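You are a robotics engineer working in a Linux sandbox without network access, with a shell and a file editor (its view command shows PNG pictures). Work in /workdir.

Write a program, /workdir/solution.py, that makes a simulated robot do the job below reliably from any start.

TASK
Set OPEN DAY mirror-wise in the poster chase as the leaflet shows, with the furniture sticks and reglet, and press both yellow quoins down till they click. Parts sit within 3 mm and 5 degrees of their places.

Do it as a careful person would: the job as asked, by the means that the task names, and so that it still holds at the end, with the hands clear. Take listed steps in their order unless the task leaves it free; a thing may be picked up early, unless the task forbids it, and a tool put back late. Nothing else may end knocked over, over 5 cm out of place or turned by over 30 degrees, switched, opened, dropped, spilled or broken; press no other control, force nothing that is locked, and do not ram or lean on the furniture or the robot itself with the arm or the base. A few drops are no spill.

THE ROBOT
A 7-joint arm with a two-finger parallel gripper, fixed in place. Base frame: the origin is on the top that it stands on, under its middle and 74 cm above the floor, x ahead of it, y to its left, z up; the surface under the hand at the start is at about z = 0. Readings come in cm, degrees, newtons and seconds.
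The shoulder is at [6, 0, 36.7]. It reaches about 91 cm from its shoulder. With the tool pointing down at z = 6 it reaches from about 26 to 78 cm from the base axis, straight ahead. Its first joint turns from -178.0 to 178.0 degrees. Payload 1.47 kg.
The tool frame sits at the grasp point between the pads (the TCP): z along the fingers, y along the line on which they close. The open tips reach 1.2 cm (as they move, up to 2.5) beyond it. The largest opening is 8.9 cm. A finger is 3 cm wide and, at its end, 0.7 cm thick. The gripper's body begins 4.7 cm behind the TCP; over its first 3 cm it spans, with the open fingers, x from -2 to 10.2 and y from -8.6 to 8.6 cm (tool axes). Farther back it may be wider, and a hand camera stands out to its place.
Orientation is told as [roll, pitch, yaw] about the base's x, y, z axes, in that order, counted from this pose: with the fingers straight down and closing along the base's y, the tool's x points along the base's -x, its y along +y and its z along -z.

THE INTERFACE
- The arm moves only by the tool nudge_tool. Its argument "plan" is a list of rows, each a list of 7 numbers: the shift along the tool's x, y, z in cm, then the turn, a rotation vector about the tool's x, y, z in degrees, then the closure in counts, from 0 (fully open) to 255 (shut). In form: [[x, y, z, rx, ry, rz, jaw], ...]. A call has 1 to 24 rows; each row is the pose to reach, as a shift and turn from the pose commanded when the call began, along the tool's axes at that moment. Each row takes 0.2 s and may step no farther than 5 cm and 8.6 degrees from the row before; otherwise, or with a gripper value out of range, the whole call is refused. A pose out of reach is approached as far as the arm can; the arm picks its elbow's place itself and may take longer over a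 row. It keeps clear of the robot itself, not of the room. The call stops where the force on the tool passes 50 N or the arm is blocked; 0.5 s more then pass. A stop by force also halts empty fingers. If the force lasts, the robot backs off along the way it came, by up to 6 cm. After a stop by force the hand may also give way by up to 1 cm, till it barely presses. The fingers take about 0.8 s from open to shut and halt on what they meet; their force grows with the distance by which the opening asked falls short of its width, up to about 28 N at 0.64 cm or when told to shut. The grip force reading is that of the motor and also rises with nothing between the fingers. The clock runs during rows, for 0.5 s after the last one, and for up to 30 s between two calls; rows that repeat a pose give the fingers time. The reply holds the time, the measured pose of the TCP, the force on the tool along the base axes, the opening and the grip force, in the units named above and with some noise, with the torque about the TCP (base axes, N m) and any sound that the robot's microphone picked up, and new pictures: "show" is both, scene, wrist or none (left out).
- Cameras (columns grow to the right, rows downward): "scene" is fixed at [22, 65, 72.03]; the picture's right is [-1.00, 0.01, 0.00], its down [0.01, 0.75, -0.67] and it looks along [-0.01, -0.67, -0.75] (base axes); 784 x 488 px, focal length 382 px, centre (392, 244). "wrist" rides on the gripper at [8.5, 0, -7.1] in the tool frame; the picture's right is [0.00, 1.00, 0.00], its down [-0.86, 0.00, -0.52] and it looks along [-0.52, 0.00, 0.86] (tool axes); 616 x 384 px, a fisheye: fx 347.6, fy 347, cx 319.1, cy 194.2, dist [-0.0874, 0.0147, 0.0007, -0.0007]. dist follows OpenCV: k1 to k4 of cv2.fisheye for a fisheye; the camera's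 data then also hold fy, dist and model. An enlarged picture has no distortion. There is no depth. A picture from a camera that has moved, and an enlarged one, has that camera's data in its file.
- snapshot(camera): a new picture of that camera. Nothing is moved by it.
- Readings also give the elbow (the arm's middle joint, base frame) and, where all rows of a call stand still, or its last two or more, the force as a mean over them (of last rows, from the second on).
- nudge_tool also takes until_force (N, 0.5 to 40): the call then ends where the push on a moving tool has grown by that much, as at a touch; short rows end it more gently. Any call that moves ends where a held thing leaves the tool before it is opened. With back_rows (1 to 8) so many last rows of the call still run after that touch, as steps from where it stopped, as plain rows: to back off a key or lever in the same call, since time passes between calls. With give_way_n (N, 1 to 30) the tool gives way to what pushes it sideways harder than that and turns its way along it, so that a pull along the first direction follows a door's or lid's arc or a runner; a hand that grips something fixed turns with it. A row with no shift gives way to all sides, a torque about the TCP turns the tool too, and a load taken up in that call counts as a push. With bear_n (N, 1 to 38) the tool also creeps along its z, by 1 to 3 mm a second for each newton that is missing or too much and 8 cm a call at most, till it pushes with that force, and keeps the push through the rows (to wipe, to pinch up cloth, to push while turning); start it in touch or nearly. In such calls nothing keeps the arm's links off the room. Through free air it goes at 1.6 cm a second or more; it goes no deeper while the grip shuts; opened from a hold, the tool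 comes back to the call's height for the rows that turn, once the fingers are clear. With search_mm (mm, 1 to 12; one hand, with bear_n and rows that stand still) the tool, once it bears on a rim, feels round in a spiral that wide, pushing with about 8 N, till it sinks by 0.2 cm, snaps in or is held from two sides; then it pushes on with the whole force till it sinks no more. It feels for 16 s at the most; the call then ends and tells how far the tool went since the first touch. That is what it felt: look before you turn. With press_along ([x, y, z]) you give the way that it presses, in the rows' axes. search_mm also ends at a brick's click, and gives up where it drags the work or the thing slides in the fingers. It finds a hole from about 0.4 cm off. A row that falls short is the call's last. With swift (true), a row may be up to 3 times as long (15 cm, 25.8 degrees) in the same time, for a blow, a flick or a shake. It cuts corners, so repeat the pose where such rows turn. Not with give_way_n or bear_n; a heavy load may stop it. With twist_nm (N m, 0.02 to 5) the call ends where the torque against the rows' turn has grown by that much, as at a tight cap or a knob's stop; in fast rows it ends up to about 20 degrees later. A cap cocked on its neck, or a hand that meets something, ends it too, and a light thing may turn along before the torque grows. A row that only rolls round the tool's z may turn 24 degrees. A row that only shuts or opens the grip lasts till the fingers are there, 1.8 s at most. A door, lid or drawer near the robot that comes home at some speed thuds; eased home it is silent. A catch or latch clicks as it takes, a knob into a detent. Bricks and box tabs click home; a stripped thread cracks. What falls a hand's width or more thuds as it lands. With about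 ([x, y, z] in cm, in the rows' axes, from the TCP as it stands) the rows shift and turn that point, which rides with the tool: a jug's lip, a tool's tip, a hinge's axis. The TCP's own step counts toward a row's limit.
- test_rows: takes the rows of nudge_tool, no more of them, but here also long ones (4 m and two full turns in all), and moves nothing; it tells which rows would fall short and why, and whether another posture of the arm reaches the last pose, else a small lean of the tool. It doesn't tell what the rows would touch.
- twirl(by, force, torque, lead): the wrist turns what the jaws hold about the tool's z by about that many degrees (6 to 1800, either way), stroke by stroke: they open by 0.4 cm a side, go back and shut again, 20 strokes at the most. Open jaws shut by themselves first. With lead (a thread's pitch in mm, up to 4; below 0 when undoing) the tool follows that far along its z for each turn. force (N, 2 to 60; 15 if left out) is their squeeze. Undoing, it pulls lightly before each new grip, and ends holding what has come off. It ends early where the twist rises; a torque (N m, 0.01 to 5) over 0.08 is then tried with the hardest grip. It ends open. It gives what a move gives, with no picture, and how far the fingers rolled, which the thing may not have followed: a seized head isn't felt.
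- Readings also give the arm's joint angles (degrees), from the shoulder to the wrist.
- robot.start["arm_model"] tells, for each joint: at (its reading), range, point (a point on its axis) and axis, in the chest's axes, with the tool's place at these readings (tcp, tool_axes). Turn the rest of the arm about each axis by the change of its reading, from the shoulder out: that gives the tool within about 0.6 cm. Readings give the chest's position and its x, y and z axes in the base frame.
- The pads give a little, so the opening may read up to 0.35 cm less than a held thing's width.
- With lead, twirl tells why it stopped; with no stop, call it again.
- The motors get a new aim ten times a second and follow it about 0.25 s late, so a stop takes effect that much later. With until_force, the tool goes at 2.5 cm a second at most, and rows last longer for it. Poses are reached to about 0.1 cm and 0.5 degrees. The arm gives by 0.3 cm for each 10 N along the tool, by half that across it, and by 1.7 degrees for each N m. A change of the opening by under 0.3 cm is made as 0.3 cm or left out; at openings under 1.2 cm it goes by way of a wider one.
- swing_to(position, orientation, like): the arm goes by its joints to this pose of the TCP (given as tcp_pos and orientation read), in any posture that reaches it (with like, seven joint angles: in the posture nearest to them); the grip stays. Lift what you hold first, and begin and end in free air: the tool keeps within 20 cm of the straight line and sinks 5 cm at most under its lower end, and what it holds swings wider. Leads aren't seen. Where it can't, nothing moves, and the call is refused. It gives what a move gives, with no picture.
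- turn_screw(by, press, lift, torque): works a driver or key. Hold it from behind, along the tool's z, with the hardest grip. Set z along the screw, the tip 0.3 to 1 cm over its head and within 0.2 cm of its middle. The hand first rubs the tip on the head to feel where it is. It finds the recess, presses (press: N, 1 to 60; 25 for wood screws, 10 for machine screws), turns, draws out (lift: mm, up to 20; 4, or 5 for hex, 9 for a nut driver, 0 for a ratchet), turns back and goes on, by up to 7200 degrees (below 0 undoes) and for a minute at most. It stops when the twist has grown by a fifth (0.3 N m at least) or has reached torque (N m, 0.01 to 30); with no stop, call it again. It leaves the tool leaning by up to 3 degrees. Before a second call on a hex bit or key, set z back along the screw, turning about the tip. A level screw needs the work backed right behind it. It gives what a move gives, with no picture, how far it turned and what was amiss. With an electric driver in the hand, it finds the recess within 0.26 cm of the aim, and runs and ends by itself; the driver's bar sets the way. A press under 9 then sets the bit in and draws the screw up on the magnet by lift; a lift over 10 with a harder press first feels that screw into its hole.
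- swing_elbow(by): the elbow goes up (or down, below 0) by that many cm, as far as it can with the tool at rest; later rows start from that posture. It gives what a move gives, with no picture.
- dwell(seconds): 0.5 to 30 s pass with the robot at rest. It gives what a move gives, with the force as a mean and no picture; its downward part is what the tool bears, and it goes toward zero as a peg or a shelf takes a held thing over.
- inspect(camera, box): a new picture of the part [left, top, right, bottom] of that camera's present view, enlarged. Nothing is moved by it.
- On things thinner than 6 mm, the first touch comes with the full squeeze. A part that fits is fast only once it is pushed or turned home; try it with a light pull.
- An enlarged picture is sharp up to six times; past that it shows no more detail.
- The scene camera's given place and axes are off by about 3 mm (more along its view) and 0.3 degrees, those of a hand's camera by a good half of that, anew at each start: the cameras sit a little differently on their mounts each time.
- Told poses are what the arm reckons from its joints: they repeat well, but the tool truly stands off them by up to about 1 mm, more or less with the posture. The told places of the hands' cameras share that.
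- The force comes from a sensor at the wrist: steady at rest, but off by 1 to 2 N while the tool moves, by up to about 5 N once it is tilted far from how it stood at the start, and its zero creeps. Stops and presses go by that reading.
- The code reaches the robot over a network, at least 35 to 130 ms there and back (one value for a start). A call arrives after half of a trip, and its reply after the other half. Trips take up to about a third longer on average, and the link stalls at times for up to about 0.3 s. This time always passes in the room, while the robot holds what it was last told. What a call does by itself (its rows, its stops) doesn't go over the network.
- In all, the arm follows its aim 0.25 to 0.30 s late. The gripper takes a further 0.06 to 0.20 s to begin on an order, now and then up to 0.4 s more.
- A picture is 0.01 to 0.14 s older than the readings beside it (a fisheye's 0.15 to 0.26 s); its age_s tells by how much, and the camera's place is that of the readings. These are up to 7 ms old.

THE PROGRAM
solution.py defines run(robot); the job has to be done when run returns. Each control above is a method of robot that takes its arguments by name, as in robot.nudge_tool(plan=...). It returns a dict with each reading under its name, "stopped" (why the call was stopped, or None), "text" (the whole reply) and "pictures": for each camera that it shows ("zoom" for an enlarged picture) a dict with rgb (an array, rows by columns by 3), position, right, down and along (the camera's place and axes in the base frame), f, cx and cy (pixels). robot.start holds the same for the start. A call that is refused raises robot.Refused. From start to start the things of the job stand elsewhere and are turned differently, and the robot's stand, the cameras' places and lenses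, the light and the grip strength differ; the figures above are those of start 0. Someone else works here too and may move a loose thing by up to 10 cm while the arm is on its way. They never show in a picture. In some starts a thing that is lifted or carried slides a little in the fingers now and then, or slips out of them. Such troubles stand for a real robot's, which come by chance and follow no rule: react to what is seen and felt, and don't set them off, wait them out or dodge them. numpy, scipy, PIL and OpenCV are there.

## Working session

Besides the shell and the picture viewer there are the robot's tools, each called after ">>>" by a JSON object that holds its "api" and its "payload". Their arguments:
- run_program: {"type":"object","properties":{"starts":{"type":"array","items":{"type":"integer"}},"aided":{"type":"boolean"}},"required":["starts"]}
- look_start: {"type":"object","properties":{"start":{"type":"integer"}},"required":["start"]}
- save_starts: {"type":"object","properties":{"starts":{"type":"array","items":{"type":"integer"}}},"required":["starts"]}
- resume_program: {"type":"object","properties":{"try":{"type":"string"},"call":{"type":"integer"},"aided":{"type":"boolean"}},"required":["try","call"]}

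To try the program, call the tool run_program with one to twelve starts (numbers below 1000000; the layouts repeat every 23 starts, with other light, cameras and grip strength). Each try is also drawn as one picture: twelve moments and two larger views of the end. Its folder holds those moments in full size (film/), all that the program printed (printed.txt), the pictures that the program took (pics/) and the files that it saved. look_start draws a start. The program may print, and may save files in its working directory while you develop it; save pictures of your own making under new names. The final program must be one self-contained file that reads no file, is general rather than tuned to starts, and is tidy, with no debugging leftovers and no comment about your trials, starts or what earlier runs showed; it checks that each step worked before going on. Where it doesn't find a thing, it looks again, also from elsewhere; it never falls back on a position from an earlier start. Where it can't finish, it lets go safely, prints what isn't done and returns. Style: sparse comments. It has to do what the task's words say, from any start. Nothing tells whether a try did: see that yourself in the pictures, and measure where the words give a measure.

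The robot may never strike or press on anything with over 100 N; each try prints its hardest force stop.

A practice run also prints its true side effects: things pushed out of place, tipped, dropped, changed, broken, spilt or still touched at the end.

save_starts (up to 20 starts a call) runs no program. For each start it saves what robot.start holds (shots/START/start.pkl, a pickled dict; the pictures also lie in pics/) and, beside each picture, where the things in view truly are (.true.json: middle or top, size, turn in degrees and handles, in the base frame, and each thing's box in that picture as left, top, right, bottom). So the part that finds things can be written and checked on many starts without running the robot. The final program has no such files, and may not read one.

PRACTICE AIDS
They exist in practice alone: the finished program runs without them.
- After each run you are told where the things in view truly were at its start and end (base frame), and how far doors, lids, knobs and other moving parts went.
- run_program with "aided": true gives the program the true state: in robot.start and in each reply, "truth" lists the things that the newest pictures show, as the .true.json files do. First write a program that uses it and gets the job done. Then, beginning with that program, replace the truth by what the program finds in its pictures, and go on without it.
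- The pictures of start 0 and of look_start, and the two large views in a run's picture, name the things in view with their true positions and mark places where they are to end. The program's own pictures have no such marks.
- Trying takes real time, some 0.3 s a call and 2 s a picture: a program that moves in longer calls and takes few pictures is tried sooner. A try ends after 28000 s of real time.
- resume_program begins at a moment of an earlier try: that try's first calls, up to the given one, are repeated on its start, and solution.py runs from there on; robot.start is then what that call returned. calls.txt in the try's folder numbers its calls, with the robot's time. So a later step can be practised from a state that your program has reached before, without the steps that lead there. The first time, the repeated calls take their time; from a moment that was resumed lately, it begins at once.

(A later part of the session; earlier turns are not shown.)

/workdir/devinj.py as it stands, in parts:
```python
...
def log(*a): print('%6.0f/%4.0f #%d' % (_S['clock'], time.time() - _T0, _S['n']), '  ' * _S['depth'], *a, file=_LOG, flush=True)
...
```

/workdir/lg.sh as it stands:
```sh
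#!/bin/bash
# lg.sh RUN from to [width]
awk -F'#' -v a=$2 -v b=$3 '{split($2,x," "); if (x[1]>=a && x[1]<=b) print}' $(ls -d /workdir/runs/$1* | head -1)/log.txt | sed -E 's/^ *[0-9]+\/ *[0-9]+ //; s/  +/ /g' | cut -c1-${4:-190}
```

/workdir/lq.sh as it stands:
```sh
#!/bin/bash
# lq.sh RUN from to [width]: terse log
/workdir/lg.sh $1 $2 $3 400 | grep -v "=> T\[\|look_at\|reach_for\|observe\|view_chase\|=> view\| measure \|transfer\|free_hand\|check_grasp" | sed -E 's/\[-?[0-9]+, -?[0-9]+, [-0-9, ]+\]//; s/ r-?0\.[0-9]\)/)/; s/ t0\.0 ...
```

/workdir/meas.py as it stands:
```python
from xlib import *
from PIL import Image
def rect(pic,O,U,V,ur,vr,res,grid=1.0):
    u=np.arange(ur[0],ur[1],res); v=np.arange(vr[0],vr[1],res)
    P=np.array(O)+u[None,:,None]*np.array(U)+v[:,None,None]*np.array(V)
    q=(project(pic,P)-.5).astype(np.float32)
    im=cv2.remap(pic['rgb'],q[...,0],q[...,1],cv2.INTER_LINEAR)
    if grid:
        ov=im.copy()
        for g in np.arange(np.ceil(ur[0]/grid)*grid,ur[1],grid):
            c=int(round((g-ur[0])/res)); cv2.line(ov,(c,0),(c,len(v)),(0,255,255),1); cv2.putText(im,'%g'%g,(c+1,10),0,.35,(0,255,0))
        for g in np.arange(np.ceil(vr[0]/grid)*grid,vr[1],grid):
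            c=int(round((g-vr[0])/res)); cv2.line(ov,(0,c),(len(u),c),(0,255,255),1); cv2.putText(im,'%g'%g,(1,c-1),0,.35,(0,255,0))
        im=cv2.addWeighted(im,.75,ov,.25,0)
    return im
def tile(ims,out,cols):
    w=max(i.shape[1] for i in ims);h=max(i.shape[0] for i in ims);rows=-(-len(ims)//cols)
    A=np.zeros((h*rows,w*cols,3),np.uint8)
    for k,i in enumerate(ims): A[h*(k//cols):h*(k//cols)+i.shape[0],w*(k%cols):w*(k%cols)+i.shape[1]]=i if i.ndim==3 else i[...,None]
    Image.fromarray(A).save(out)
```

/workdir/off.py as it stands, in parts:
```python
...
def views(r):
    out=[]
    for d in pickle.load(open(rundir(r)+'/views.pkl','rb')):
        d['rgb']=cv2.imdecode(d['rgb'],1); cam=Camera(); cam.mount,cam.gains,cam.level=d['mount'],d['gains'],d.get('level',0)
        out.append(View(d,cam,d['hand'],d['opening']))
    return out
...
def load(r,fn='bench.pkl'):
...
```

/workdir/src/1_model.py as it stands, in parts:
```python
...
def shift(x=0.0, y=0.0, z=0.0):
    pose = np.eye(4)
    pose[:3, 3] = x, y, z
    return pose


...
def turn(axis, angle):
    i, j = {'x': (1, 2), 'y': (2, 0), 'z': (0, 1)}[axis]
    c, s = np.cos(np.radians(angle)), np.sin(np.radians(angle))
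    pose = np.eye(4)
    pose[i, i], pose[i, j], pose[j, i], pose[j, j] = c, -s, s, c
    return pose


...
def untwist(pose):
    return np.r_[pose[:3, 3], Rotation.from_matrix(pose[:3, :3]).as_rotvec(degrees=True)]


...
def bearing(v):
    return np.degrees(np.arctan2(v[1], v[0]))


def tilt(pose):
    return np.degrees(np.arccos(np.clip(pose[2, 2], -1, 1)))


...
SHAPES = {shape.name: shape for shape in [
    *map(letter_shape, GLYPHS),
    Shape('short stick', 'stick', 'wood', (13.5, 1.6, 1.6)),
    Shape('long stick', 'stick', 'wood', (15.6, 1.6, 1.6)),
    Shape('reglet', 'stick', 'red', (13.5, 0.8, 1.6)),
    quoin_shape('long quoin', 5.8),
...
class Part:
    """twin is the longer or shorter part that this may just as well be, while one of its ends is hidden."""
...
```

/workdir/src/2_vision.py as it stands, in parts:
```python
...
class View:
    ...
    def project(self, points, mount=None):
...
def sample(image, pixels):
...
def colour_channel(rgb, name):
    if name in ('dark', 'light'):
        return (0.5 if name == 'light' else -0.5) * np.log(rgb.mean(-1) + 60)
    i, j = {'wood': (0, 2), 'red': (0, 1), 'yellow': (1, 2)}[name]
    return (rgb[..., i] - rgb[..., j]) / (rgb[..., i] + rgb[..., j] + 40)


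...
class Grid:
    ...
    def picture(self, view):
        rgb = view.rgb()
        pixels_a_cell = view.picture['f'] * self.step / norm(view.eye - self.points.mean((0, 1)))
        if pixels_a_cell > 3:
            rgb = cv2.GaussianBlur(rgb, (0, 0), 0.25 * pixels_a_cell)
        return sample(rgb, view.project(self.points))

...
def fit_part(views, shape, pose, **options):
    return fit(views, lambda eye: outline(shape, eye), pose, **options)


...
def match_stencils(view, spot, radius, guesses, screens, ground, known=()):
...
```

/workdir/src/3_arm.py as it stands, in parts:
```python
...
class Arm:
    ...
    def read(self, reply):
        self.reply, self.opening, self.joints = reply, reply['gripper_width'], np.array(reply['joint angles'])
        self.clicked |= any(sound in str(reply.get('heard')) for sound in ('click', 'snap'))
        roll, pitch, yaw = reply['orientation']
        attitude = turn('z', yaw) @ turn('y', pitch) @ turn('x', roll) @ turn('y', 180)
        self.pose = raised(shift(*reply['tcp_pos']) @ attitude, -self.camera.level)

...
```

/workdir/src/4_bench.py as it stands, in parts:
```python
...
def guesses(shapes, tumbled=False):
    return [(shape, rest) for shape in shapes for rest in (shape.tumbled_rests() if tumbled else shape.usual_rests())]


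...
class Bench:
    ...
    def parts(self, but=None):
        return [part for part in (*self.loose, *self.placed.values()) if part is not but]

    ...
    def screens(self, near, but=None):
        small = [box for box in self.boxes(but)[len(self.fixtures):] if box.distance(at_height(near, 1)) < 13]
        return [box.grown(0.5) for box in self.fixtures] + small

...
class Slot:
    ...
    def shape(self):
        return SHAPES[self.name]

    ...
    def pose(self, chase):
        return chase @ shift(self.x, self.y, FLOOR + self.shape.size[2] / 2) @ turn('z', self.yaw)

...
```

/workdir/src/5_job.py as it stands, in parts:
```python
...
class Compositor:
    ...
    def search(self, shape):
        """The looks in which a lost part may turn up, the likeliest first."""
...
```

>>> {"api": "run_program", "payload": {"starts": [11,5,7,13,18,8]}}

```text
start 11: the program ran to its end; ended at 1177 s after 776 calls; force stops 0; side effects: none; picture: runs/025_start11/film.png
truly, at the start (base frame, cm): poster chase middle [41.0, 24.0, 1.0], turned 180.0 degrees; letter o block middle [62.6, 29.1, 1.2], turned 25.0 degrees; letter p block middle [75.2, 22.0, 1.2], turned 46.0 degrees; letter e block middle [72.1, 3.9, 1.2], turned -146.0 degrees; letter n block middle [42.6, 3.1, 1.2], turned 87.0 degrees; letter d block middle [55.1, 39.9, 1.2], turned -110.0 degrees; letter a block middle [19.2, 30.3, 1.2], turned 30.0 degrees; letter y block middle [43.1, 41.7, 1.2], turned 157.0 degrees; short furniture stick middle [27.3, 30.2, 0.8], turned 90.0 degrees; short furniture stick middle [21.5, 14.9, 0.8], turned 169.0 degrees; thin reglet middle [13.0, 24.7, 0.8], turned 180.0 degrees; long furniture stick middle [29.3, 6.6, 0.8], turned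 -177.0 degrees; long quoin middle [20.1, 39.5, 0.6], turned -140.0 degrees; short quoin middle [7.8, 33.8, 0.6], turned -130.0 degrees; letter b block middle [58.0, 15.9, 1.2], turned -176.0 degrees; letter v block middle [74.4, 33.5, 1.2], turned -178.0 degrees
truly, at the end (base frame, cm): poster chase middle [41.0, 24.0, 1.0], turned 180.0 degrees; letter o block middle [37.7, 20.3, 1.6], turned 0.0 degrees; letter p block middle [41.1, 20.3, 1.6], turned 180.0 degrees; letter e block middle [44.2, 20.3, 1.6], turned 180.0 degrees; letter n block middle [47.5, 20.3, 1.6], turned 0.0 degrees; letter d block middle [37.9, 26.2, 1.6], turned 180.0 degrees; letter a block middle [42.4, 26.2, 1.6], turned 180.0 degrees; letter y block middle [47.0, 26.2, 1.6], turned 180.0 degrees; short furniture stick middle [42.5, 16.9, 1.2], turned 0.0 degrees; short furniture stick middle [42.5, 29.5, 1.2], turned 180.0 degrees; thin reglet middle [42.5, 23.2, 1.2], turned 180.0 degrees; long furniture stick middle [34.9, 24.0, 1.2], turned -90.0 degrees; long quoin middle [42.5, 31.2, 1.5], turned 0.0 degrees; short quoin middle [33.4, 24.0, 1.5], turned 180.0 degrees; letter b block middle [58.0, 15.9, 1.2], turned -176.0 degrees; leaflet middle [48.2, -13.3, 13.3], turned 179.0 degrees
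truly, parts that move: proof press carriage slides from 0 (shut) to 600 (open) mm: 0 at the start, 0 to 0 on the way, 0 at the end; proof press roller turns from 0 (shut) to 360 (open) degrees: 0 at the start, 0 to 0 on the way, 0 at the end
FAKE DROP head stick 5.9 -2.5 0 #58
left the tool; looking again
the N is not where it was; looking again
FAKE DROP letter N 8.3 -5.3 3 #133
left the tool; looking again
FAKE DROP letter E 4.3 -3.0 -29 #187
left the tool; looking again
FAKE DROP letter Y -7.4 6.6 30 #359
left the tool; looking again
FAKE DROP letter A -6.8 5.4 -16 #428
left the tool; looking again
FAKE DROP letter D 3.6 -4.8 15 #482
left the tool; looking again
there is no way to get at the D; looking again
FAKE DROP short quoin 8.1 -4.1 10 #687
left the tool; looking again
OPEN DAY is set and locked
done 13/13, clock 1177, real 1071, calls 776

start 5: the program ran to its end; ended at 1605 s after 1171 calls; force stops 0; side effects: none; picture: runs/025_start5/film.png
truly, at the start (base frame, cm): poster chase middle [49.9, 5.5, 1.0], turned 0.0 degrees; letter o block middle [36.5, 24.2, 1.2], turned 142.0 degrees; letter p block middle [24.0, -2.3, 1.2], turned -94.0 degrees; letter e block middle [60.1, -10.3, 1.2], turned -96.0 degrees; letter n block middle [67.0, -1.4, 1.2], turned -69.0 degrees; letter d block middle [20.7, 21.9, 1.2], turned 149.0 degrees; letter a block middle [32.8, -5.1, 1.2], turned 42.0 degrees; letter y block middle [44.6, 27.0, 1.2], turned 30.0 degrees; short furniture stick middle [83.5, -10.7, 0.8], turned 164.0 degrees; short furniture stick middle [56.1, 21.4, 0.8], turned -156.0 degrees; thin reglet middle [68.9, 24.6, 0.8], turned 59.0 degrees; long furniture stick middle [71.0, 13.0, 0.8], turned 12.0 degrees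; long quoin middle [69.5, -8.2, 0.6], turned -148.0 degrees; short quoin middle [83.5, 2.2, 0.6], turned -69.0 degrees; letter b block middle [32.0, 14.1, 1.2], turned 4.0 degrees; letter v block middle [15.6, -3.5, 1.2], turned 2.0 degrees
truly, at the end (base frame, cm): poster chase middle [49.9, 5.5, 1.0], turned 0.0 degrees; letter o block middle [53.2, 9.2, 1.6], turned -180.0 degrees; letter p block middle [49.7, 9.2, 1.6], turned 0.0 degrees; letter e block middle [46.7, 9.2, 1.6], turned 0.0 degrees; letter n block middle [43.4, 9.2, 1.6], turned 0.0 degrees; letter d block middle [53.0, 3.3, 1.6], turned 1.0 degrees; letter a block middle [48.5, 3.3, 1.6], turned 0.0 degrees; letter y block middle [43.9, 3.2, 1.6], turned 0.0 degrees; short furniture stick middle [48.4, -0.2, 1.2], turned 0.0 degrees; short furniture stick middle [48.4, 12.5, 1.2], turned -180.0 degrees; thin reglet middle [48.4, 6.2, 1.2], turned 0.0 degrees; long furniture stick middle [56.0, 5.5, 1.2], turned 90.0 degrees; long quoin middle [48.4, -1.7, 1.5], turned 0.0 degrees; short quoin middle [44.0, 21.9, 2.1], turned 60.0 degrees; letter b block middle [32.0, 14.1, 1.2], turned 4.0 degrees; leaflet middle [51.6, 43.4, 13.3], turned -1.0 degrees
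the reglet is not where it was; looking again
FAKE DROP letter D 3.6 2.6 -26 #336
left the tool; looking again
a place is out of reach; looking again
FAKE DROP foot stick 8.3 -7.2 29 #413
left the tool; looking again
FAKE DROP long quoin -7.4 -5.3 16 #530
left the tool; looking again
FAKE DROP short quoin 1.1 -2.9 -16 #646
left the tool; looking again
the short quoin is not where it was; looking again
the fingers did not get hold of the short quoin; looking again
no loose short quoin is to be seen; looking again
the short quoin is not where it was; looking again
no loose short quoin is to be seen; looking again
no loose short quoin is to be seen; looking again
no loose short quoin is to be seen; looking again
the fingers did not get hold of the short quoin; looking again
the short quoin is not where it was; looking again
not done: short quoin
too many troubles
done 12/13, clock 1605, real 1543, calls 1171

start 7: the program ran to its end; ended at 1782 s after 1297 calls; force stops 0; side effects: none; picture: runs/025_start7/film.png
truly, at the start (base frame, cm): poster chase middle [40.5, 14.5, 1.0], turned 179.0 degrees; letter o block middle [74.0, 8.2, 1.2], turned 143.0 degrees; letter p block middle [84.5, 22.7, 1.2], turned 172.0 degrees; letter e block middle [65.5, 20.5, 1.2], turned -28.0 degrees; letter n block middle [53.8, -2.0, 1.2], turned 80.0 degrees; letter d block middle [84.1, 4.9, 1.2], turned -141.0 degrees; letter a block middle [45.4, 29.4, 1.2], turned -99.0 degrees; letter y block middle [57.2, 21.6, 1.2], turned 170.0 degrees; short furniture stick middle [19.9, 16.0, 0.8], turned -127.0 degrees; short furniture stick middle [25.8, -5.1, 0.8], turned -65.0 degrees; thin reglet middle [42.1, -3.2, 0.8], turned -149.0 degrees; long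 furniture stick middle [19.4, -0.9, 0.8], turned 88.0 degrees; long quoin middle [10.7, 25.3, 0.6], turned -74.0 degrees; short quoin middle [26.5, 30.9, 0.6], turned -42.0 degrees; leaflet middle [41.0, -23.4, 13.3], turned 180.0 degrees; letter b block middle [58.0, 5.9, 1.2], turned -176.0 degrees
truly, at the end (base frame, cm): poster chase middle [40.5, 14.5, 1.0], turned 179.0 degrees; letter o block middle [37.1, 10.9, 1.6], turned 179.0 degrees; letter p block middle [40.6, 10.8, 1.6], turned 179.0 degrees; letter e block middle [43.6, 10.8, 1.6], turned 179.0 degrees; letter n block middle [46.9, 10.7, 1.6], turned -1.0 degrees; letter d block middle [37.5, 16.8, 1.6], turned 179.0 degrees; letter a block middle [42.0, 16.8, 1.6], turned 179.0 degrees; letter y block middle [46.6, 16.7, 1.6], turned 179.0 degrees; short furniture stick middle [42.1, 20.1, 1.2], turned 179.0 degrees; short furniture stick middle [41.9, 7.5, 1.2], turned -1.0 degrees; thin reglet middle [41.9, 13.8, 1.2], turned -1.0 degrees; long furniture stick middle [34.4, 14.7, 1.2], turned 89.0 degrees; long quoin middle [42.2, 21.7, 1.5], turned 179.0 degrees; short quoin middle [43.9, 14.5, 3.8], turned 158.0 degrees; letter b block middle [58.0, 5.9, 1.2], turned -176.0 degrees; leaflet middle [41.0, -23.4, 13.3], turned 180.0 degrees
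truly, parts that move: proof press carriage slides from 0 (shut) to 600 (open) mm: 0 at the start, 0 to 0 on the way, 0 at the end; proof press roller turns from 0 (shut) to 360 (open) degrees: 0 at the start, 0 to 0 on the way, 0 at the end
FAKE DROP letter N -5.2 -6.5 2 #104
left the tool; looking again
FAKE DROP reglet 6.3 -7.5 3 #279
left the tool; looking again
FAKE DROP letter A -1.5 -2.8 14 #398
left the tool; looking again
FAKE DROP foot stick 8.9 -2.7 -21 #505
left the tool; looking again
FAKE DROP short quoin -3.3 0.1 -21 #693
left the tool; looking again
no loose short quoin is to be seen; looking again
no loose short quoin is to be seen; looking again
no loose short quoin is to be seen; looking again
no loose short quoin is to be seen; looking again
no loose short quoin is to be seen; looking again
no loose short quoin is to be seen; looking again
no loose short quoin is to be seen; looking again
no loose short quoin is to be seen; looking again
no loose short quoin is to be seen; looking again
not done: short quoin
too many troubles
done 12/13, clock 1782, real 1676, calls 1297

start 13: the program ran to its end; ended at 899 s after 583 calls; force stops 0; side effects: none; picture: runs/025_start13/film.png
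truly, at the start (base frame, cm): poster chase middle [34.2, -32.2, 1.0], turned 137.0 degrees; letter o block middle [55.5, -65.2, 1.2], turned 85.0 degrees; letter p block middle [49.6, -49.6, 1.2], turned -36.0 degrees; letter e block middle [36.6, -63.2, 1.2], turned 168.0 degrees; letter n block middle [44.8, -56.2, 1.2], turned 11.0 degrees; letter d block middle [54.9, -37.2, 1.2], turned 90.0 degrees; letter a block middle [31.8, -10.6, 1.2], turned 146.0 degrees; letter y block middle [27.8, -56.4, 1.2], turned 75.0 degrees; short furniture stick middle [19.5, -10.7, 0.8], turned 164.0 degrees; short furniture stick middle [2.4, -24.5, 0.8], turned 33.0 degrees; thin reglet middle [18.0, 2.5, 0.8], turned -35.0 degrees; long furniture stick middle [14.8, -42.6, 0.8], turned -46.0 degrees; long quoin middle [26.9, -18.8, 0.6], turned -134.0 degrees; short quoin middle [16.5, -21.9, 0.6], turned -106.0 degrees; leaflet middle [5.4, -59.8, 13.3], turned 134.0 degrees; relief ink tin middle [-29.0, -30.4, 2.8], turned 120.0 degrees
truly, at the end (base frame, cm): poster chase middle [34.2, -32.3, 1.0], turned 137.0 degrees; letter o block middle [55.5, -65.2, 1.2], turned 85.0 degrees; letter p block middle [49.6, -49.6, 1.2], turned -36.0 degrees; letter e block middle [36.6, -63.2, 1.2], turned 168.0 degrees; letter n block middle [12.0, -30.1, 1.8], turned 11.0 degrees; letter d block middle [54.9, -37.2, 1.2], turned 90.0 degrees; letter a block middle [31.8, -10.6, 1.2], turned 146.0 degrees; letter y block middle [27.8, -56.4, 1.2], turned 75.0 degrees; short furniture stick middle [30.5, -38.4, 1.2], turned 137.0 degrees; short furniture stick middle [2.4, -24.5, 0.8], turned 33.0 degrees; thin reglet middle [18.0, 2.5, 0.8], turned -35.0 degrees; long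 furniture stick middle [14.8, -42.6, 0.8], turned -46.0 degrees; long quoin middle [26.9, -18.8, 0.6], turned -134.0 degrees; short quoin middle [16.5, -21.9, 0.6], turned -106.0 degrees; letter b block middle [38.1, -51.0, 1.2], turned 139.0 degrees; letter v block middle [62.2, -50.1, 1.2], turned 137.0 degrees
truly, parts that move: proof press carriage slides from 0 (shut) to 600 (open) mm: 0 at the start, 0 to 0 on the way, 0 at the end; proof press roller turns from 0 (shut) to 360 (open) degrees: 0 at the start, 0 to 0 on the way, 0 at the end
FAKE DROP letter N -7.0 -5.4 8 #105
left the tool; looking again
the N is not where it was; looking again
the B is not where it was; looking again
the N is not where it was; looking again
the P is not where it was; looking again
the B is not where it was; looking again
no loose N is to be seen; looking again
no loose N is to be seen; looking again
no loose N is to be seen; looking again
no loose N is to be seen; looking again
not done: letter N, letter E, letter P, letter O, reglet, letter Y, letter A, letter D, foot stick, side stick, long quoin, short quoin
too many troubles
done 1/13, clock 899, real 962, calls 583

start 18: the program ran to its end; ended at 1090 s after 767 calls; force stops 0; side effects: none; picture: runs/025_start18/film.png
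truly, at the start (base frame, cm): poster chase middle [46.9, 11.2, 1.0], turned 9.0 degrees; letter o block middle [64.3, -6.5, 1.2], turned 39.0 degrees; letter p block middle [69.4, 7.4, 1.2], turned 171.0 degrees; letter e block middle [88.1, -3.2, 1.2], turned 3.0 degrees; letter n block middle [47.0, -7.5, 1.2], turned -105.0 degrees; letter d block middle [72.1, 22.5, 1.2], turned -60.0 degrees; letter a block middle [63.3, 16.2, 1.2], turned -179.0 degrees; letter y block middle [75.8, 3.6, 1.2], turned 91.0 degrees; short furniture stick middle [25.3, 14.5, 0.8], turned 16.0 degrees; short furniture stick middle [20.7, 2.1, 0.8], turned 173.0 degrees; thin reglet middle [14.3, 23.3, 0.8], turned -4.0 degrees; long furniture stick middle [24.7, -3.3, 0.8], turned -170.0 degrees; long quoin middle [30.4, 25.4, 0.6], turned 150.0 degrees; short quoin middle [22.0, -9.0, 0.6], turned 69.0 degrees; leaflet middle [41.7, -24.6, 13.3], turned -177.0 degrees; letter b block middle [63.0, 0.9, 1.2], turned -176.0 degrees
truly, at the end (base frame, cm): poster chase middle [46.9, 11.2, 1.0], turned 9.0 degrees; letter o block middle [49.6, 15.4, 1.6], turned 9.0 degrees; letter p block middle [46.2, 14.8, 1.6], turned 9.0 degrees; letter e block middle [43.2, 14.3, 1.6], turned 9.0 degrees; letter n block middle [40.0, 13.8, 1.6], turned -171.0 degrees; letter d block middle [50.3, 9.5, 1.6], turned 9.0 degrees; letter a block middle [45.9, 8.8, 1.6], turned 9.0 degrees; letter y block middle [41.3, 8.0, 1.6], turned 9.0 degrees; short furniture stick middle [44.4, 17.9, 1.2], turned 9.0 degrees; short furniture stick middle [20.7, 2.1, 0.8], turned 173.0 degrees; thin reglet middle [45.3, 11.7, 1.2], turned 9.0 degrees; long furniture stick middle [24.7, -3.3, 0.8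], turned -170.0 degrees; long quoin middle [30.4, 25.4, 0.6], turned 150.0 degrees; short quoin middle [22.0, -9.0, 0.6], turned 69.0 degrees; letter b block middle [63.0, 0.9, 1.2], turned -176.0 degrees; leaflet middle [41.7, -24.6, 13.3], turned -177.0 degrees
truly, parts that move: proof press carriage slides from 0 (shut) to 600 (open) mm: 0 at the start, 0 to 0 on the way, 0 at the end; proof press roller turns from 0 (shut) to 360 (open) degrees: 0 at the start, 0 to 0 on the way, 0 at the end
the short stick is not where it was; looking again
FAKE DROP letter Y -2.1 -3.7 19 #294
left the tool; looking again
no loose short stick is to be seen; looking again
the fingers did not get hold of the short stick; looking again
the fingertips did not find the short stick; looking again
the fingertips did not find the short stick; looking again
no loose short stick is to be seen; looking again
the fingertips did not find the short stick; looking again
the fingers did not get hold of the short stick; looking again
the fingertips did not find the short stick; looking again
the fingertips did not find the short stick; looking again
the fingers did not get hold of the short stick; looking again
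not done: foot stick, side stick, long quoin, short quoin
done 9/13, clock 1090, real 1045, calls 767

start 8: the program ran to its end; ended at 1035 s after 715 calls; force stops 0; side effects: none; picture: runs/025_start8/film.png
truly, at the start (base frame, cm): poster chase middle [36.3, -36.2, 1.0], turned 48.0 degrees; letter o block middle [26.6, -7.2, 1.2], turned -137.0 degrees; letter p block middle [19.4, 2.1, 1.2], turned -161.0 degrees; letter e block middle [32.1, 2.8, 1.2], turned 96.0 degrees; letter n block middle [17.4, -30.4, 1.2], turned 42.0 degrees; letter d block middle [51.4, -18.4, 1.2], turned 135.0 degrees; letter a block middle [21.6, -20.8, 1.2], turned 0.0 degrees; letter y block middle [43.0, -4.4, 1.2], turned 129.0 degrees; short furniture stick middle [51.4, -49.1, 0.8], turned 143.0 degrees; short furniture stick middle [56.0, -46.2, 0.8], turned -45.0 degrees; thin reglet middle [61.5, -28.5, 0.8], turned 16.0 degrees; long furniture stick middle [64.1, -39.3, 0.8], turned 69.0 degrees; long quoin middle [58.5, -61.1, 0.6], turned 161.0 degrees; short quoin middle [46.8, -55.3, 0.6], turned -109.0 degrees; leaflet middle [67.7, -7.8, 13.3], turned -45.0 degrees; letter b block middle [32.6, -12.7, 1.2], turned -41.0 degrees
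truly, at the end (base frame, cm): poster chase middle [36.3, -36.2, 1.0], turned 48.0 degrees; letter o block middle [35.8, -31.3, 1.6], turned 48.0 degrees; letter p block middle [33.5, -33.8, 1.6], turned 48.0 degrees; letter e block middle [31.5, -36.1, 1.6], turned 48.0 degrees; letter n block middle [29.3, -38.6, 1.6], turned 48.0 degrees; letter d block middle [40.1, -35.4, 1.6], turned 48.0 degrees; letter a block middle [37.1, -38.7, 1.6], turned 48.0 degrees; letter y block middle [34.0, -42.2, 1.6], turned 48.0 degrees; short furniture stick middle [30.1, -32.6, 1.2], turned 48.0 degrees; short furniture stick middle [39.5, -41.1, 1.2], turned -132.0 degrees; thin reglet middle [34.8, -36.8, 1.2], turned -132.0 degrees; long furniture stick middle [40.4, -31.7, 1.2], turned 139.0 degrees; long quoin middle [40.7, -42.1, 1.5], turned 48.0 degrees; short quoin middle [41.4, -30.5, 1.5], turned 49.0 degrees; letter b block middle [32.6, -12.7, 1.2], turned -41.0 degrees; letter v block middle [8.6, -13.5, 1.2], turned -43.0 degrees
FAKE DROP letter N 3.0 -2.7 21 #83
left the tool; looking again
FAKE DROP letter E 8.7 8.0 -31 #146
left the tool; looking again
FAKE DROP letter O -3.3 4.7 -4 #253
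left the tool; looking again
FAKE DROP letter Y 8.3 -1.5 -3 #345
left the tool; looking again
FAKE DROP letter D 8.0 1.9 28 #443
left the tool; looking again
FAKE DROP foot stick 4.3 2.9 -1 #538
left the tool; looking again
OPEN DAY is set and locked
done 13/13, clock 1035, real 945, calls 715
```

```bash
cd /workdir; f() { echo == $@; ./lq.sh $@ 230 | grep -v "fit \[\| nudge\|find_chase\|swing\|dwell" | cut -c1-200; }; grep -n "recognise.*\(short\|long\) stick P(\(1[789]\|2[0-4]\)\.[0-9]*,[0-3]\.\|TROUBLE\|locate =>" runs/025_start18/log.txt | sed -E 's/^[0-9]+: *[0-9]+\/ *[0-9]+ //; s/  +/ /g; s/ t0.0//g' | cut -c1-190 | head -40
```

```text
#42 recognise view17 [20.78 2.08 1. ] => [[0.91 short stick P(20.67,2.09,0.80 y173.3)] [0.77 long stick P(21.73,1.96,0.80 y173.4)] [0.40 E P(16.50,3.22,1.15 y83.0)] ..6]
#47 recognise view19 [20.67 2.09 0.8 ] => [[0.85 short stick P(20.67,2.01,0.80 y173.5)] [0.71 long stick P(21.64,1.92,0.80 y173.6)]]
#49 recognise view20 [20.67 2.01 0.8 ] => [[0.85 long stick P(19.66,2.20,0.80 y173.3)] [0.84 short stick P(20.69,2.02,0.80 y173.6)]]
#49 !! TROUBLE the short stick is not where it was
#297 !! TROUBLE left the tool
#305 locate => [0.93 YP(45.46,7.20,1.55 y26.8)]
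#436 locate => [0.00 None]
#450 locate => [0.65 short stickP(46.18,17.63,3.78 y-174.1 t14.8)]
#488 !! TROUBLE no loose short stick is to be seen
#495 locate => [0.00 None]
#509 locate => [0.68 short stickP(45.34,17.55,3.18 y8.7 t1.8)]
#519 !! TROUBLE the fingers did not get hold of the short stick
#531 locate => [0.67 short stickP(45.63,18.04,2.62 y8.8 t12.3)]
#531 !! TROUBLE there is no room to take the short stick
#537 !! TROUBLE the fingertips did not find the short stick
#549 locate => [0.70 short stickP(44.93,17.94,2.52 y8.6 t13.5)]
#549 !! TROUBLE there is no room to take the short stick
#555 !! TROUBLE the fingertips did not find the short stick
#567 locate => [0.00 None]
#581 locate => [0.51 short stickP(47.04,17.39,4.71 y-175.1 t12.4)]
#619 !! TROUBLE no loose short stick is to be seen
#626 locate => [0.63 short stickP(46.01,18.16,2.94 y9.0 t11.3)]
#640 locate => [0.70 short stickP(45.37,17.59,3.14 y8.7 t3.6)]
#643 !! TROUBLE there is no room to take the short stick
#649 !! TROUBLE the fingertips did not find the short stick
#661 locate => [0.00 None]
#675 locate => [0.69 short stickP(45.77,17.69,3.17 y-173.3 t8.9)]
#685 !! TROUBLE the fingers did not get hold of the short stick
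#697 locate => [0.70 short stickP(44.99,17.97,2.51 y8.6 t12.3)]
#697 !! TROUBLE there is no room to take the short stick
#703 !! TROUBLE the fingertips did not find the short stick
#715 locate => [0.72 short stickP(44.99,17.91,2.75 y9.0 t12.1)]
#715 !! TROUBLE there is no room to take the short stick
#721 !! TROUBLE the fingertips did not find the short stick
#733 locate => [0.00 None]
#747 locate => [0.68 short stickP(45.99,17.65,3.58 y-173.7 t13.3)]
#757 !! TROUBLE the fingers did not get hold of the short stick
```

```bash
cd /workdir && g() { echo == $1; ./lg.sh $1 $2 $3 300 | grep "TROUBLE\|locate \|pick .*[)] \|put_down\|sight\|$4" | grep -v "=> T" | sed -E 's/  +/ /g; s/ t0.0//g' | cut -c1-170 | head -$5; }; g 025_start13 105 200 "recognise.*t90" 34; g 025_start7 693 720 "recognise.*quoin" 8;  g 025_start5 646 730 "recognise.*quoin" 24
```

```text
== 025_start13
#108 !! TROUBLE left the tool
#116 locate [view33 view34] N [ 42.87 -32.93 10.76] 9
#116 locate => [0.88 NP(41.69,-32.66,2.20 y110.4 t90.0)]
#120 pick NP(41.69,-32.66,2.20 y110.4 t90.0) letter N
#122 sight NP(41.69,-32.66,2.20 y110.4 t90.0)
#123 recognise view37 [ 41.69 -32.66 2.2 ] => [[0.85 B P(41.52,-32.60,2.11 y-76.9 t90.0)] [0.85 B P(41.52,-32.60,2.11 y103.1 t90.0)] [0.78 E H(41.47,-32.39,1.55 h112.8 l-
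#123 !! TROUBLE the N is not where it was
#131 pick BP(41.52,-32.60,2.11 y-76.9 t90.0) None
#133 sight BP(41.52,-32.60,2.11 y-76.9 t90.0)
#134 recognise view41 [ 41.52 -32.6 2.11] => [[0.96 N P(41.58,-32.63,2.20 y-40.8 t90.0)] [0.96 N P(41.58,-32.63,2.20 y139.2 t90.0)] [0.94 O P(41.59,-32.64,2.25 y110.2 t90
#134 !! TROUBLE the B is not where it was
#142 pick NP(41.58,-32.63,2.20 y-40.8 t90.0) letter N
#144 sight NP(41.58,-32.63,2.20 y-40.8 t90.0)
#145 recognise view45 [ 41.58 -32.63 2.2 ] => [[0.83 P P(41.41,-33.01,2.01 y-70.9 t90.0)] [0.83 P P(41.41,-33.01,2.01 y109.1 t90.0)] [0.82 P P(41.57,-32.65,2.01 y-99.8 t9
#145 !! TROUBLE the N is not where it was
#153 pick PP(41.41,-33.01,2.01 y-70.9 t90.0) None
#155 sight PP(41.41,-33.01,2.01 y-70.9 t90.0)
#156 recognise view49 [ 41.41 -33.01 2.01] => [[0.81 P P(41.38,-32.98,2.01 y-74.4 t90.0)] [0.81 P P(41.38,-32.98,2.01 y105.6 t90.0)] [0.79 E P(41.09,-32.87,1.86 y120.5 t9
#157 sight PP(41.38,-32.98,2.01 y-74.4 t90.0)
#158 recognise view50 [ 41.38 -32.98 2.01] => [[0.90 B P(41.64,-32.90,2.11 y-154.5 t90.0)] [0.90 B P(41.64,-32.90,2.11 y25.5 t90.0)] [0.80 P P(41.19,-32.80,2.01 y-134.7 t
#158 !! TROUBLE the P is not where it was
#166 pick BP(41.64,-32.90,2.11 y-154.5 t90.0) None
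#168 sight BP(41.64,-32.90,2.11 y-154.5 t90.0)
#169 recognise view54 [ 41.64 -32.9 2.11] => [[0.86 P P(41.54,-32.64,2.01 y-155.6 t90.0)] [0.86 P P(41.54,-32.64,2.01 y24.4 t90.0)] [0.80 E P(41.55,-32.67,1.86 y-131.9 t9
#169 !! TROUBLE the B is not where it was
#177 pick PP(41.54,-32.64,2.01 y-155.6 t90.0) None
#179 sight PP(41.54,-32.64,2.01 y-155.6 t90.0)
#180 recognise view58 [ 41.54 -32.64 2.01] => [[0.85 P P(41.57,-32.62,2.01 y-106.6 t90.0)] [0.85 P P(41.57,-32.62,2.01 y73.4 t90.0)] [0.82 E P(41.65,-32.84,1.86 y-106.9 t
#181 sight PP(41.57,-32.62,2.01 y-106.6 t90.0)
#182 recognise view59 [ 41.57 -32.62 2.01] => [[0.84 P P(41.56,-32.66,2.01 y-100.4 t90.0)] [0.84 P P(41.56,-32.66,2.01 y79.6 t90.0)] [0.84 P P(41.65,-32.89,2.01 y-91.0 t9
#186 put_down P(12.00,-30.00,1.60 y11.3 t90.0) 2.30
#196 locate [view60 view61] N [ 41.58 -32.63 2.2 ] 9
#196 locate => [0.00 None]
== 025_start7
#696 !! TROUBLE left the tool
#704 locate [view146 view147] short quoin [43.82 14.39 11.5 ] 9
#704 locate => [0.00 None]
#710 locate [view149 view150] short quoin [43.83 14.39 8.55] 9
#710 locate => [0.00 None]
== 025_start5
#649 !! TROUBLE left the tool
#657 locate [view141 view142] short quoin [51.11 2.61 11.48] 9
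#657 locate => [0.75 short quoinH(51.29,2.74,3.95 h-108.4 l0.2 r27.4)]
#659 pick short quoinH(51.29,2.74,3.95 h-108.4 l0.2 r27.4) short quoin
#661 sight short quoinH(51.29,2.74,3.95 h-108.4 l0.2 r27.4)
#663 sight short quoinH(51.37,2.81,3.98 h-108.4 l0.6 r27.1)
#668 put_down P(44.00,22.00,2.10 y-152.0 t90.0) 1.30
#675 pick short quoinP(44.00,22.00,2.10 y150.0 t90.0) short quoin
#678 sight short quoinP(44.00,22.00,2.10 y150.0 t90.0)
#679 recognise view146 [44. 22. 2.1] => [[0.65 short quoin P(42.86,22.56,1.05 y152.5)] [0.30 short quoin P(42.77,22.23,0.65 y148.6 t90.0)] [0.29 short quoin P(42.56,23.16
#679 recognise view146 [44. 22. 2.1] => [[0.72 short quoin H(41.57,23.23,1.05 h153.0 l0.0 r-0.0)]]
#680 sight short quoinH(41.57,23.23,1.05 h-27.0 l-0.0 r0.0)
#681 recognise view147 [41.57 23.23 1.05] => [[0.71 short quoin P(41.96,23.12,1.05 y150.6)] [0.49 short quoin P(40.66,23.39,0.65 y150.7 t90.0)] [0.48 short quoin P(40.84,
#681 recognise view147 [41.57 23.23 1.05] => [[0.69 short quoin H(41.83,23.18,1.05 h150.4 l0.0 r0.0)]]
#682 sight short quoinP(41.96,23.12,1.05 y-29.4)
#683 recognise view148 [41.96 23.12 1.05] => [[0.57 short quoin P(43.32,22.43,1.05 y147.9)] [0.30 short quoin P(43.39,21.82,0.65 y144.7 t90.0)] [0.27 short quoin P(43.20,
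#683 recognise view148 [41.96 23.12 1.05] => [[0.56 short quoin H(43.11,22.46,1.05 h153.0 l0.0 r-0.0)]]
#683 !! TROUBLE the short quoin is not where it was
#687 recognise view149 [43.67 21.92 1. ] => [[0.32 short quoin P(44.55,21.51,1.05 y154.0)] [0.01 short quoin P(43.82,21.62,0.65 y172.5 t90.0)] [0.00 short quoin P(43.97,2
#687 recognise view149 [43.67 21.92 1. ] => [[0.32 short quoin H(44.42,21.63,1.05 h156.7 l0.0 r0.0)]]
#691 locate [view150 view151] short quoin [41.96 23.12 1.05] 9
#691 locate => [0.43 short quoinP(42.84,20.93,0.65 y-142.6 t90.0)]
#693 recognise view152 [43.67 21.56 1. ] => [[0.30 short quoin P(44.50,20.93,1.05 y149.0)] [0.12 short quoin P(42.99,20.72,0.65 y51.5 t90.0)] [0.07 short quoin P(42.84,20
#693 recognise view152 [43.67 21.56 1. ] => [[0.32 short quoin H(44.40,20.85,1.05 h151.4 l-0.0 r0.0)]]
```

```bash
cd /workdir && OMP_NUM_THREADS=1 python3 - <<'E'
exec(open('off.py').read().split("if __name__")[0])
A=views('025_start13'); B=views('025_start7'); C=views('025_start5'); D=views('025_start18')
tile([cv2.resize(v.picture['rgb'],None,fx=.6,fy=.6,interpolation=cv2.INTER_AREA) for v in [A[33],A[37],B[146],B[147],C[141],C[142],C[146],D[20]]],'my/a.png',4)
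E
```

```text
(no output)
```

View /workdir/my/a.png

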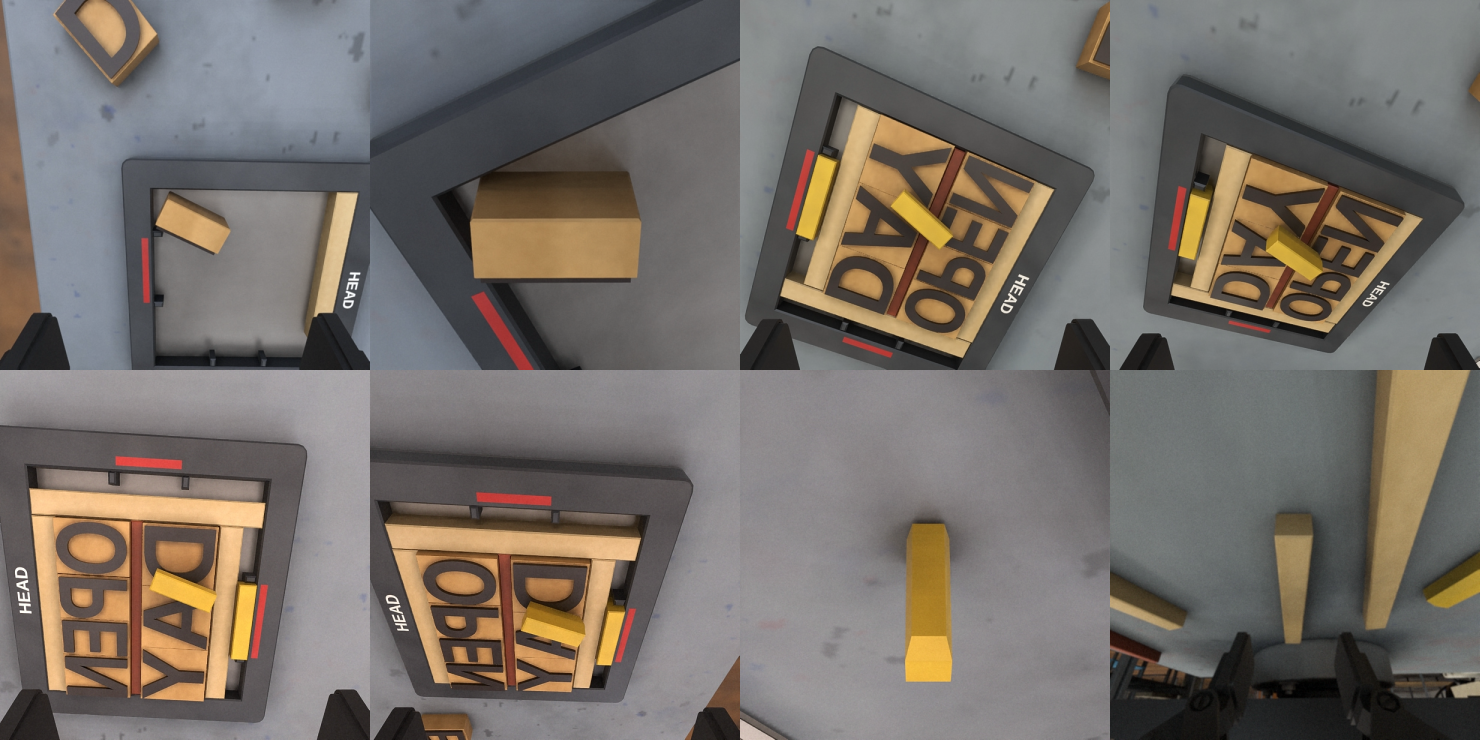

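```bash
cd /workdir && f() { echo == $@; ./lq.sh $@ 190 | grep -v "fit \[\| nudge\|find_chase\|recognise" | cut -c1-165; }; n=$(grep "out of reach" runs/025_start5/log.txt | sed -E 's/.*#([0-9]+) .*/\1/' | head -1); f 025_start5 $((n-8)) $n; n=$(grep "no way to get" runs/025_start11/log.txt | sed -E 's/.*#([0-9]+) .*/\1/' | head -1); f 025_start11 $((n-3)) $((n+22)) | grep -v swing;  OMP_NUM_THREADS=1 python3 - <<'E'
exec(open('off.py').read().split("if __name")[0])
def d(p): return (p.shape.name,p.pose[:3,3],round(bearing(p.pose[:,0])),round(tilt(p.pose)))
A=views('025_start7'); c=load('025_start7','trouble696.pkl'); b=c.bench; sp=np.array([43.82,14.39,11.5]); sh=SHAPES['short quoin']
for v in A[146],A[147]:
    print([(round(s,2),d(Part(q,p))) for s,q,p in match_stencils(v,sp,9,guesses([sh]),b.screens(sp),2.4,b.parts())])
    for name,pt in ('quoin',(43.9,14.5,4.8)),('wood',(37.5,16.8,2.45)),('stick',(34.4,14.7,2)),('reglet',(38,13.85,2)):
        rgb=sample(v.rgb(),v.project(np.array([pt]))); print(name,rgb,[colour_channel(rgb,n) for n in ('wood','red','yellow')])
E
```

```text
== 025_start5 383 391
#383 . swing 0 H(80.89,-9.97,12.24 h-16.3 l29.9) w 8.88  
#384 sight short stickP(83.48,-10.80,0.80 y163.5)
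#386 sight short stickP(83.50,-10.75,0.80 y163.6)
#391 put_down P(18.00,34.00,0.80 y-139.5) 1.60
#391 !! TROUBLE a place is out of reach
#391 recover 
== 025_start11 494 519
#495 review 
#495 misplaced 0.24
#497 misplaced => []
#497 advance 
#497 pick DP(36.98,28.40,1.55 y-175.5) letter D
#497 !! TROUBLE there is no room to take the D
#497 slide DP(36.98,28.40,1.55 y-175.5)
#497 !! TROUBLE there is no way to get at the D
#497 recover 
#498 . dwell 0 H(41.05,23.99,15.02 h-10.4) w 8.88  
#500 look_round [41.07 23.97 14.98]
#502 review 
#502 misplaced 0.24
#504 misplaced => []
#504 advance 
#504 pick DP(36.98,28.40,1.55 y-175.5) letter D
#506 sight DP(36.98,28.40,1.55 y-175.5)
#508 sight DP(37.05,28.39,1.55 y-175.3)
#513 insert letter D
#516 inhand view126 0.92 [ 0.05 0.04 -0.46 0.01 -0.08 -0.07] 0.92 [ 0.12 0.02 -0.53 0.01 -0.75 -0.1 ]
#519 release 5.55
[]
quoin [[224.14 178.09  65.46]] [array([0.48], dtype=float32), array([0.1], dtype=float32), array([0.4], dtype=float32)]
wood [[198.45 147.43  89.26]] [array([0.33], dtype=float32), array([0.13], dtype=float32), array([0.21], dtype=float32)]
stick [[201.4  166.19 116.8 ]] [array([0.24], dtype=float32), array([0.09], dtype=float32), array([0.15], dtype=float32)]
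reglet [[112.77  56.95  40.65]] [array([0.37], dtype=float32), array([0.27], dtype=float32), array([0.12], dtype=float32)]
[]
quoin [[211.65 167.97  60.34]] [array([0.48], dtype=float32), array([0.1], dtype=float32), array([0.4], dtype=float32)]
wood [[193.4  143.56  86.31]] [array([0.33], dtype=float32), array([0.13], dtype=float32), array([0.21], dtype=float32)]
stick [[199.68 164.6  116.22]] [array([0.23], dtype=float32), array([0.09], dtype=float32), array([0.15], dtype=float32)]
reglet [[112.41  56.55  38.98]] [array([0.38], dtype=float32), array([0.27], dtype=float32), array([0.13], dtype=float32)]
```

```bash
cd /workdir && rm -rf src_v025 && cp -r src src_v025 && cat > t_ch.py <<'E'
exec(open('off.py').read().split("if __name")[0])
import re
old=colour_channel
def colour_channel(rgb,name):
    if name=='pure yellow': return np.maximum(old(rgb,'yellow')-1.6*np.maximum(old(rgb,'red'),0),0)*1.5
    if name=='pure red': return np.maximum(old(rgb,'red')-0.6*np.maximum(old(rgb,'yellow'),0),0)*1.3
    return old(rgb,name)
_o=outline; NEW=[0]
def outline(shape,eye):
    g=_o(shape,eye)
    return [('pure '+n if NEW[0] and n in('red','yellow') else n,*r) for n,*r in g]
res={}
for r in sorted(glob.glob('runs/02[34]*')):
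    V=views(r[5:])
    for l in open(r+'/log.txt'):
        m=re.search(r'recognise view(\d+) .*?=> \[\[(\S+) (reglet|long quoin|short quoin) P\((\S+),(\S+),(\S+) y(\S+) t(\S+)\)',l)
        if not m or float(m[2])<.4: continue
        v=V[int(m[1])]; sh=SHAPES[m[3]]; x,y,z,a,t=map(float,m.groups()[3:]); p=shift(x,y,z)@turn('z',a)@turn('x',round(t))
        out=[]
        for k in 0,1:
            NEW[0]=k; out.append(fit_part([v],sh,p))
        key=sh.kind,'chase' if z in(1.2,1.45) else 'table'
        e=untwist(inv(out[0][0])@out[1][0])
        res.setdefault(key,[]).append((out[0][1],out[1][1],abs(e[0]),np.hypot(e[1],e[2]),norm(e[3:])))
        v.cache.clear()
for k,a in res.items():
    a=np.array(a); print(k,len(a),'mean',a.mean(0),'p10',np.percentile(a,10,0)[:2],'p90',np.percentile(a,90,0)[2:],'max',a.max(0)[2:])
E
OMP_NUM_THREADS=1 python3 t_ch.py
```

```text
('quoin', 'table') 172 mean [0.91 0.86 0.01 0.01 0.29] p10 [0.82 0.67] p90 [0.03 0.01 0.7 ] max [0.07 0.09 4.59]
('stick', 'table') 52 mean [0.72 0.65 0.02 0.02 0.14] p10 [0.57 0.46] p90 [0.07 0.03 0.28] max [0.12 0.06 0.65]
('stick', 'chase') 63 mean [0.68 0.64 0.01 0.03 0.1 ] p10 [0.49 0.42] p90 [0.03 0.05 0.26] max [0.16 0.12 0.48]
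('quoin', 'chase') 22 mean [0.9  0.94 0.01 0.   0.05] p10 [0.81 0.9 ] p90 [0.03 0.   0.12] max [0.04 0.01 0.19]
```

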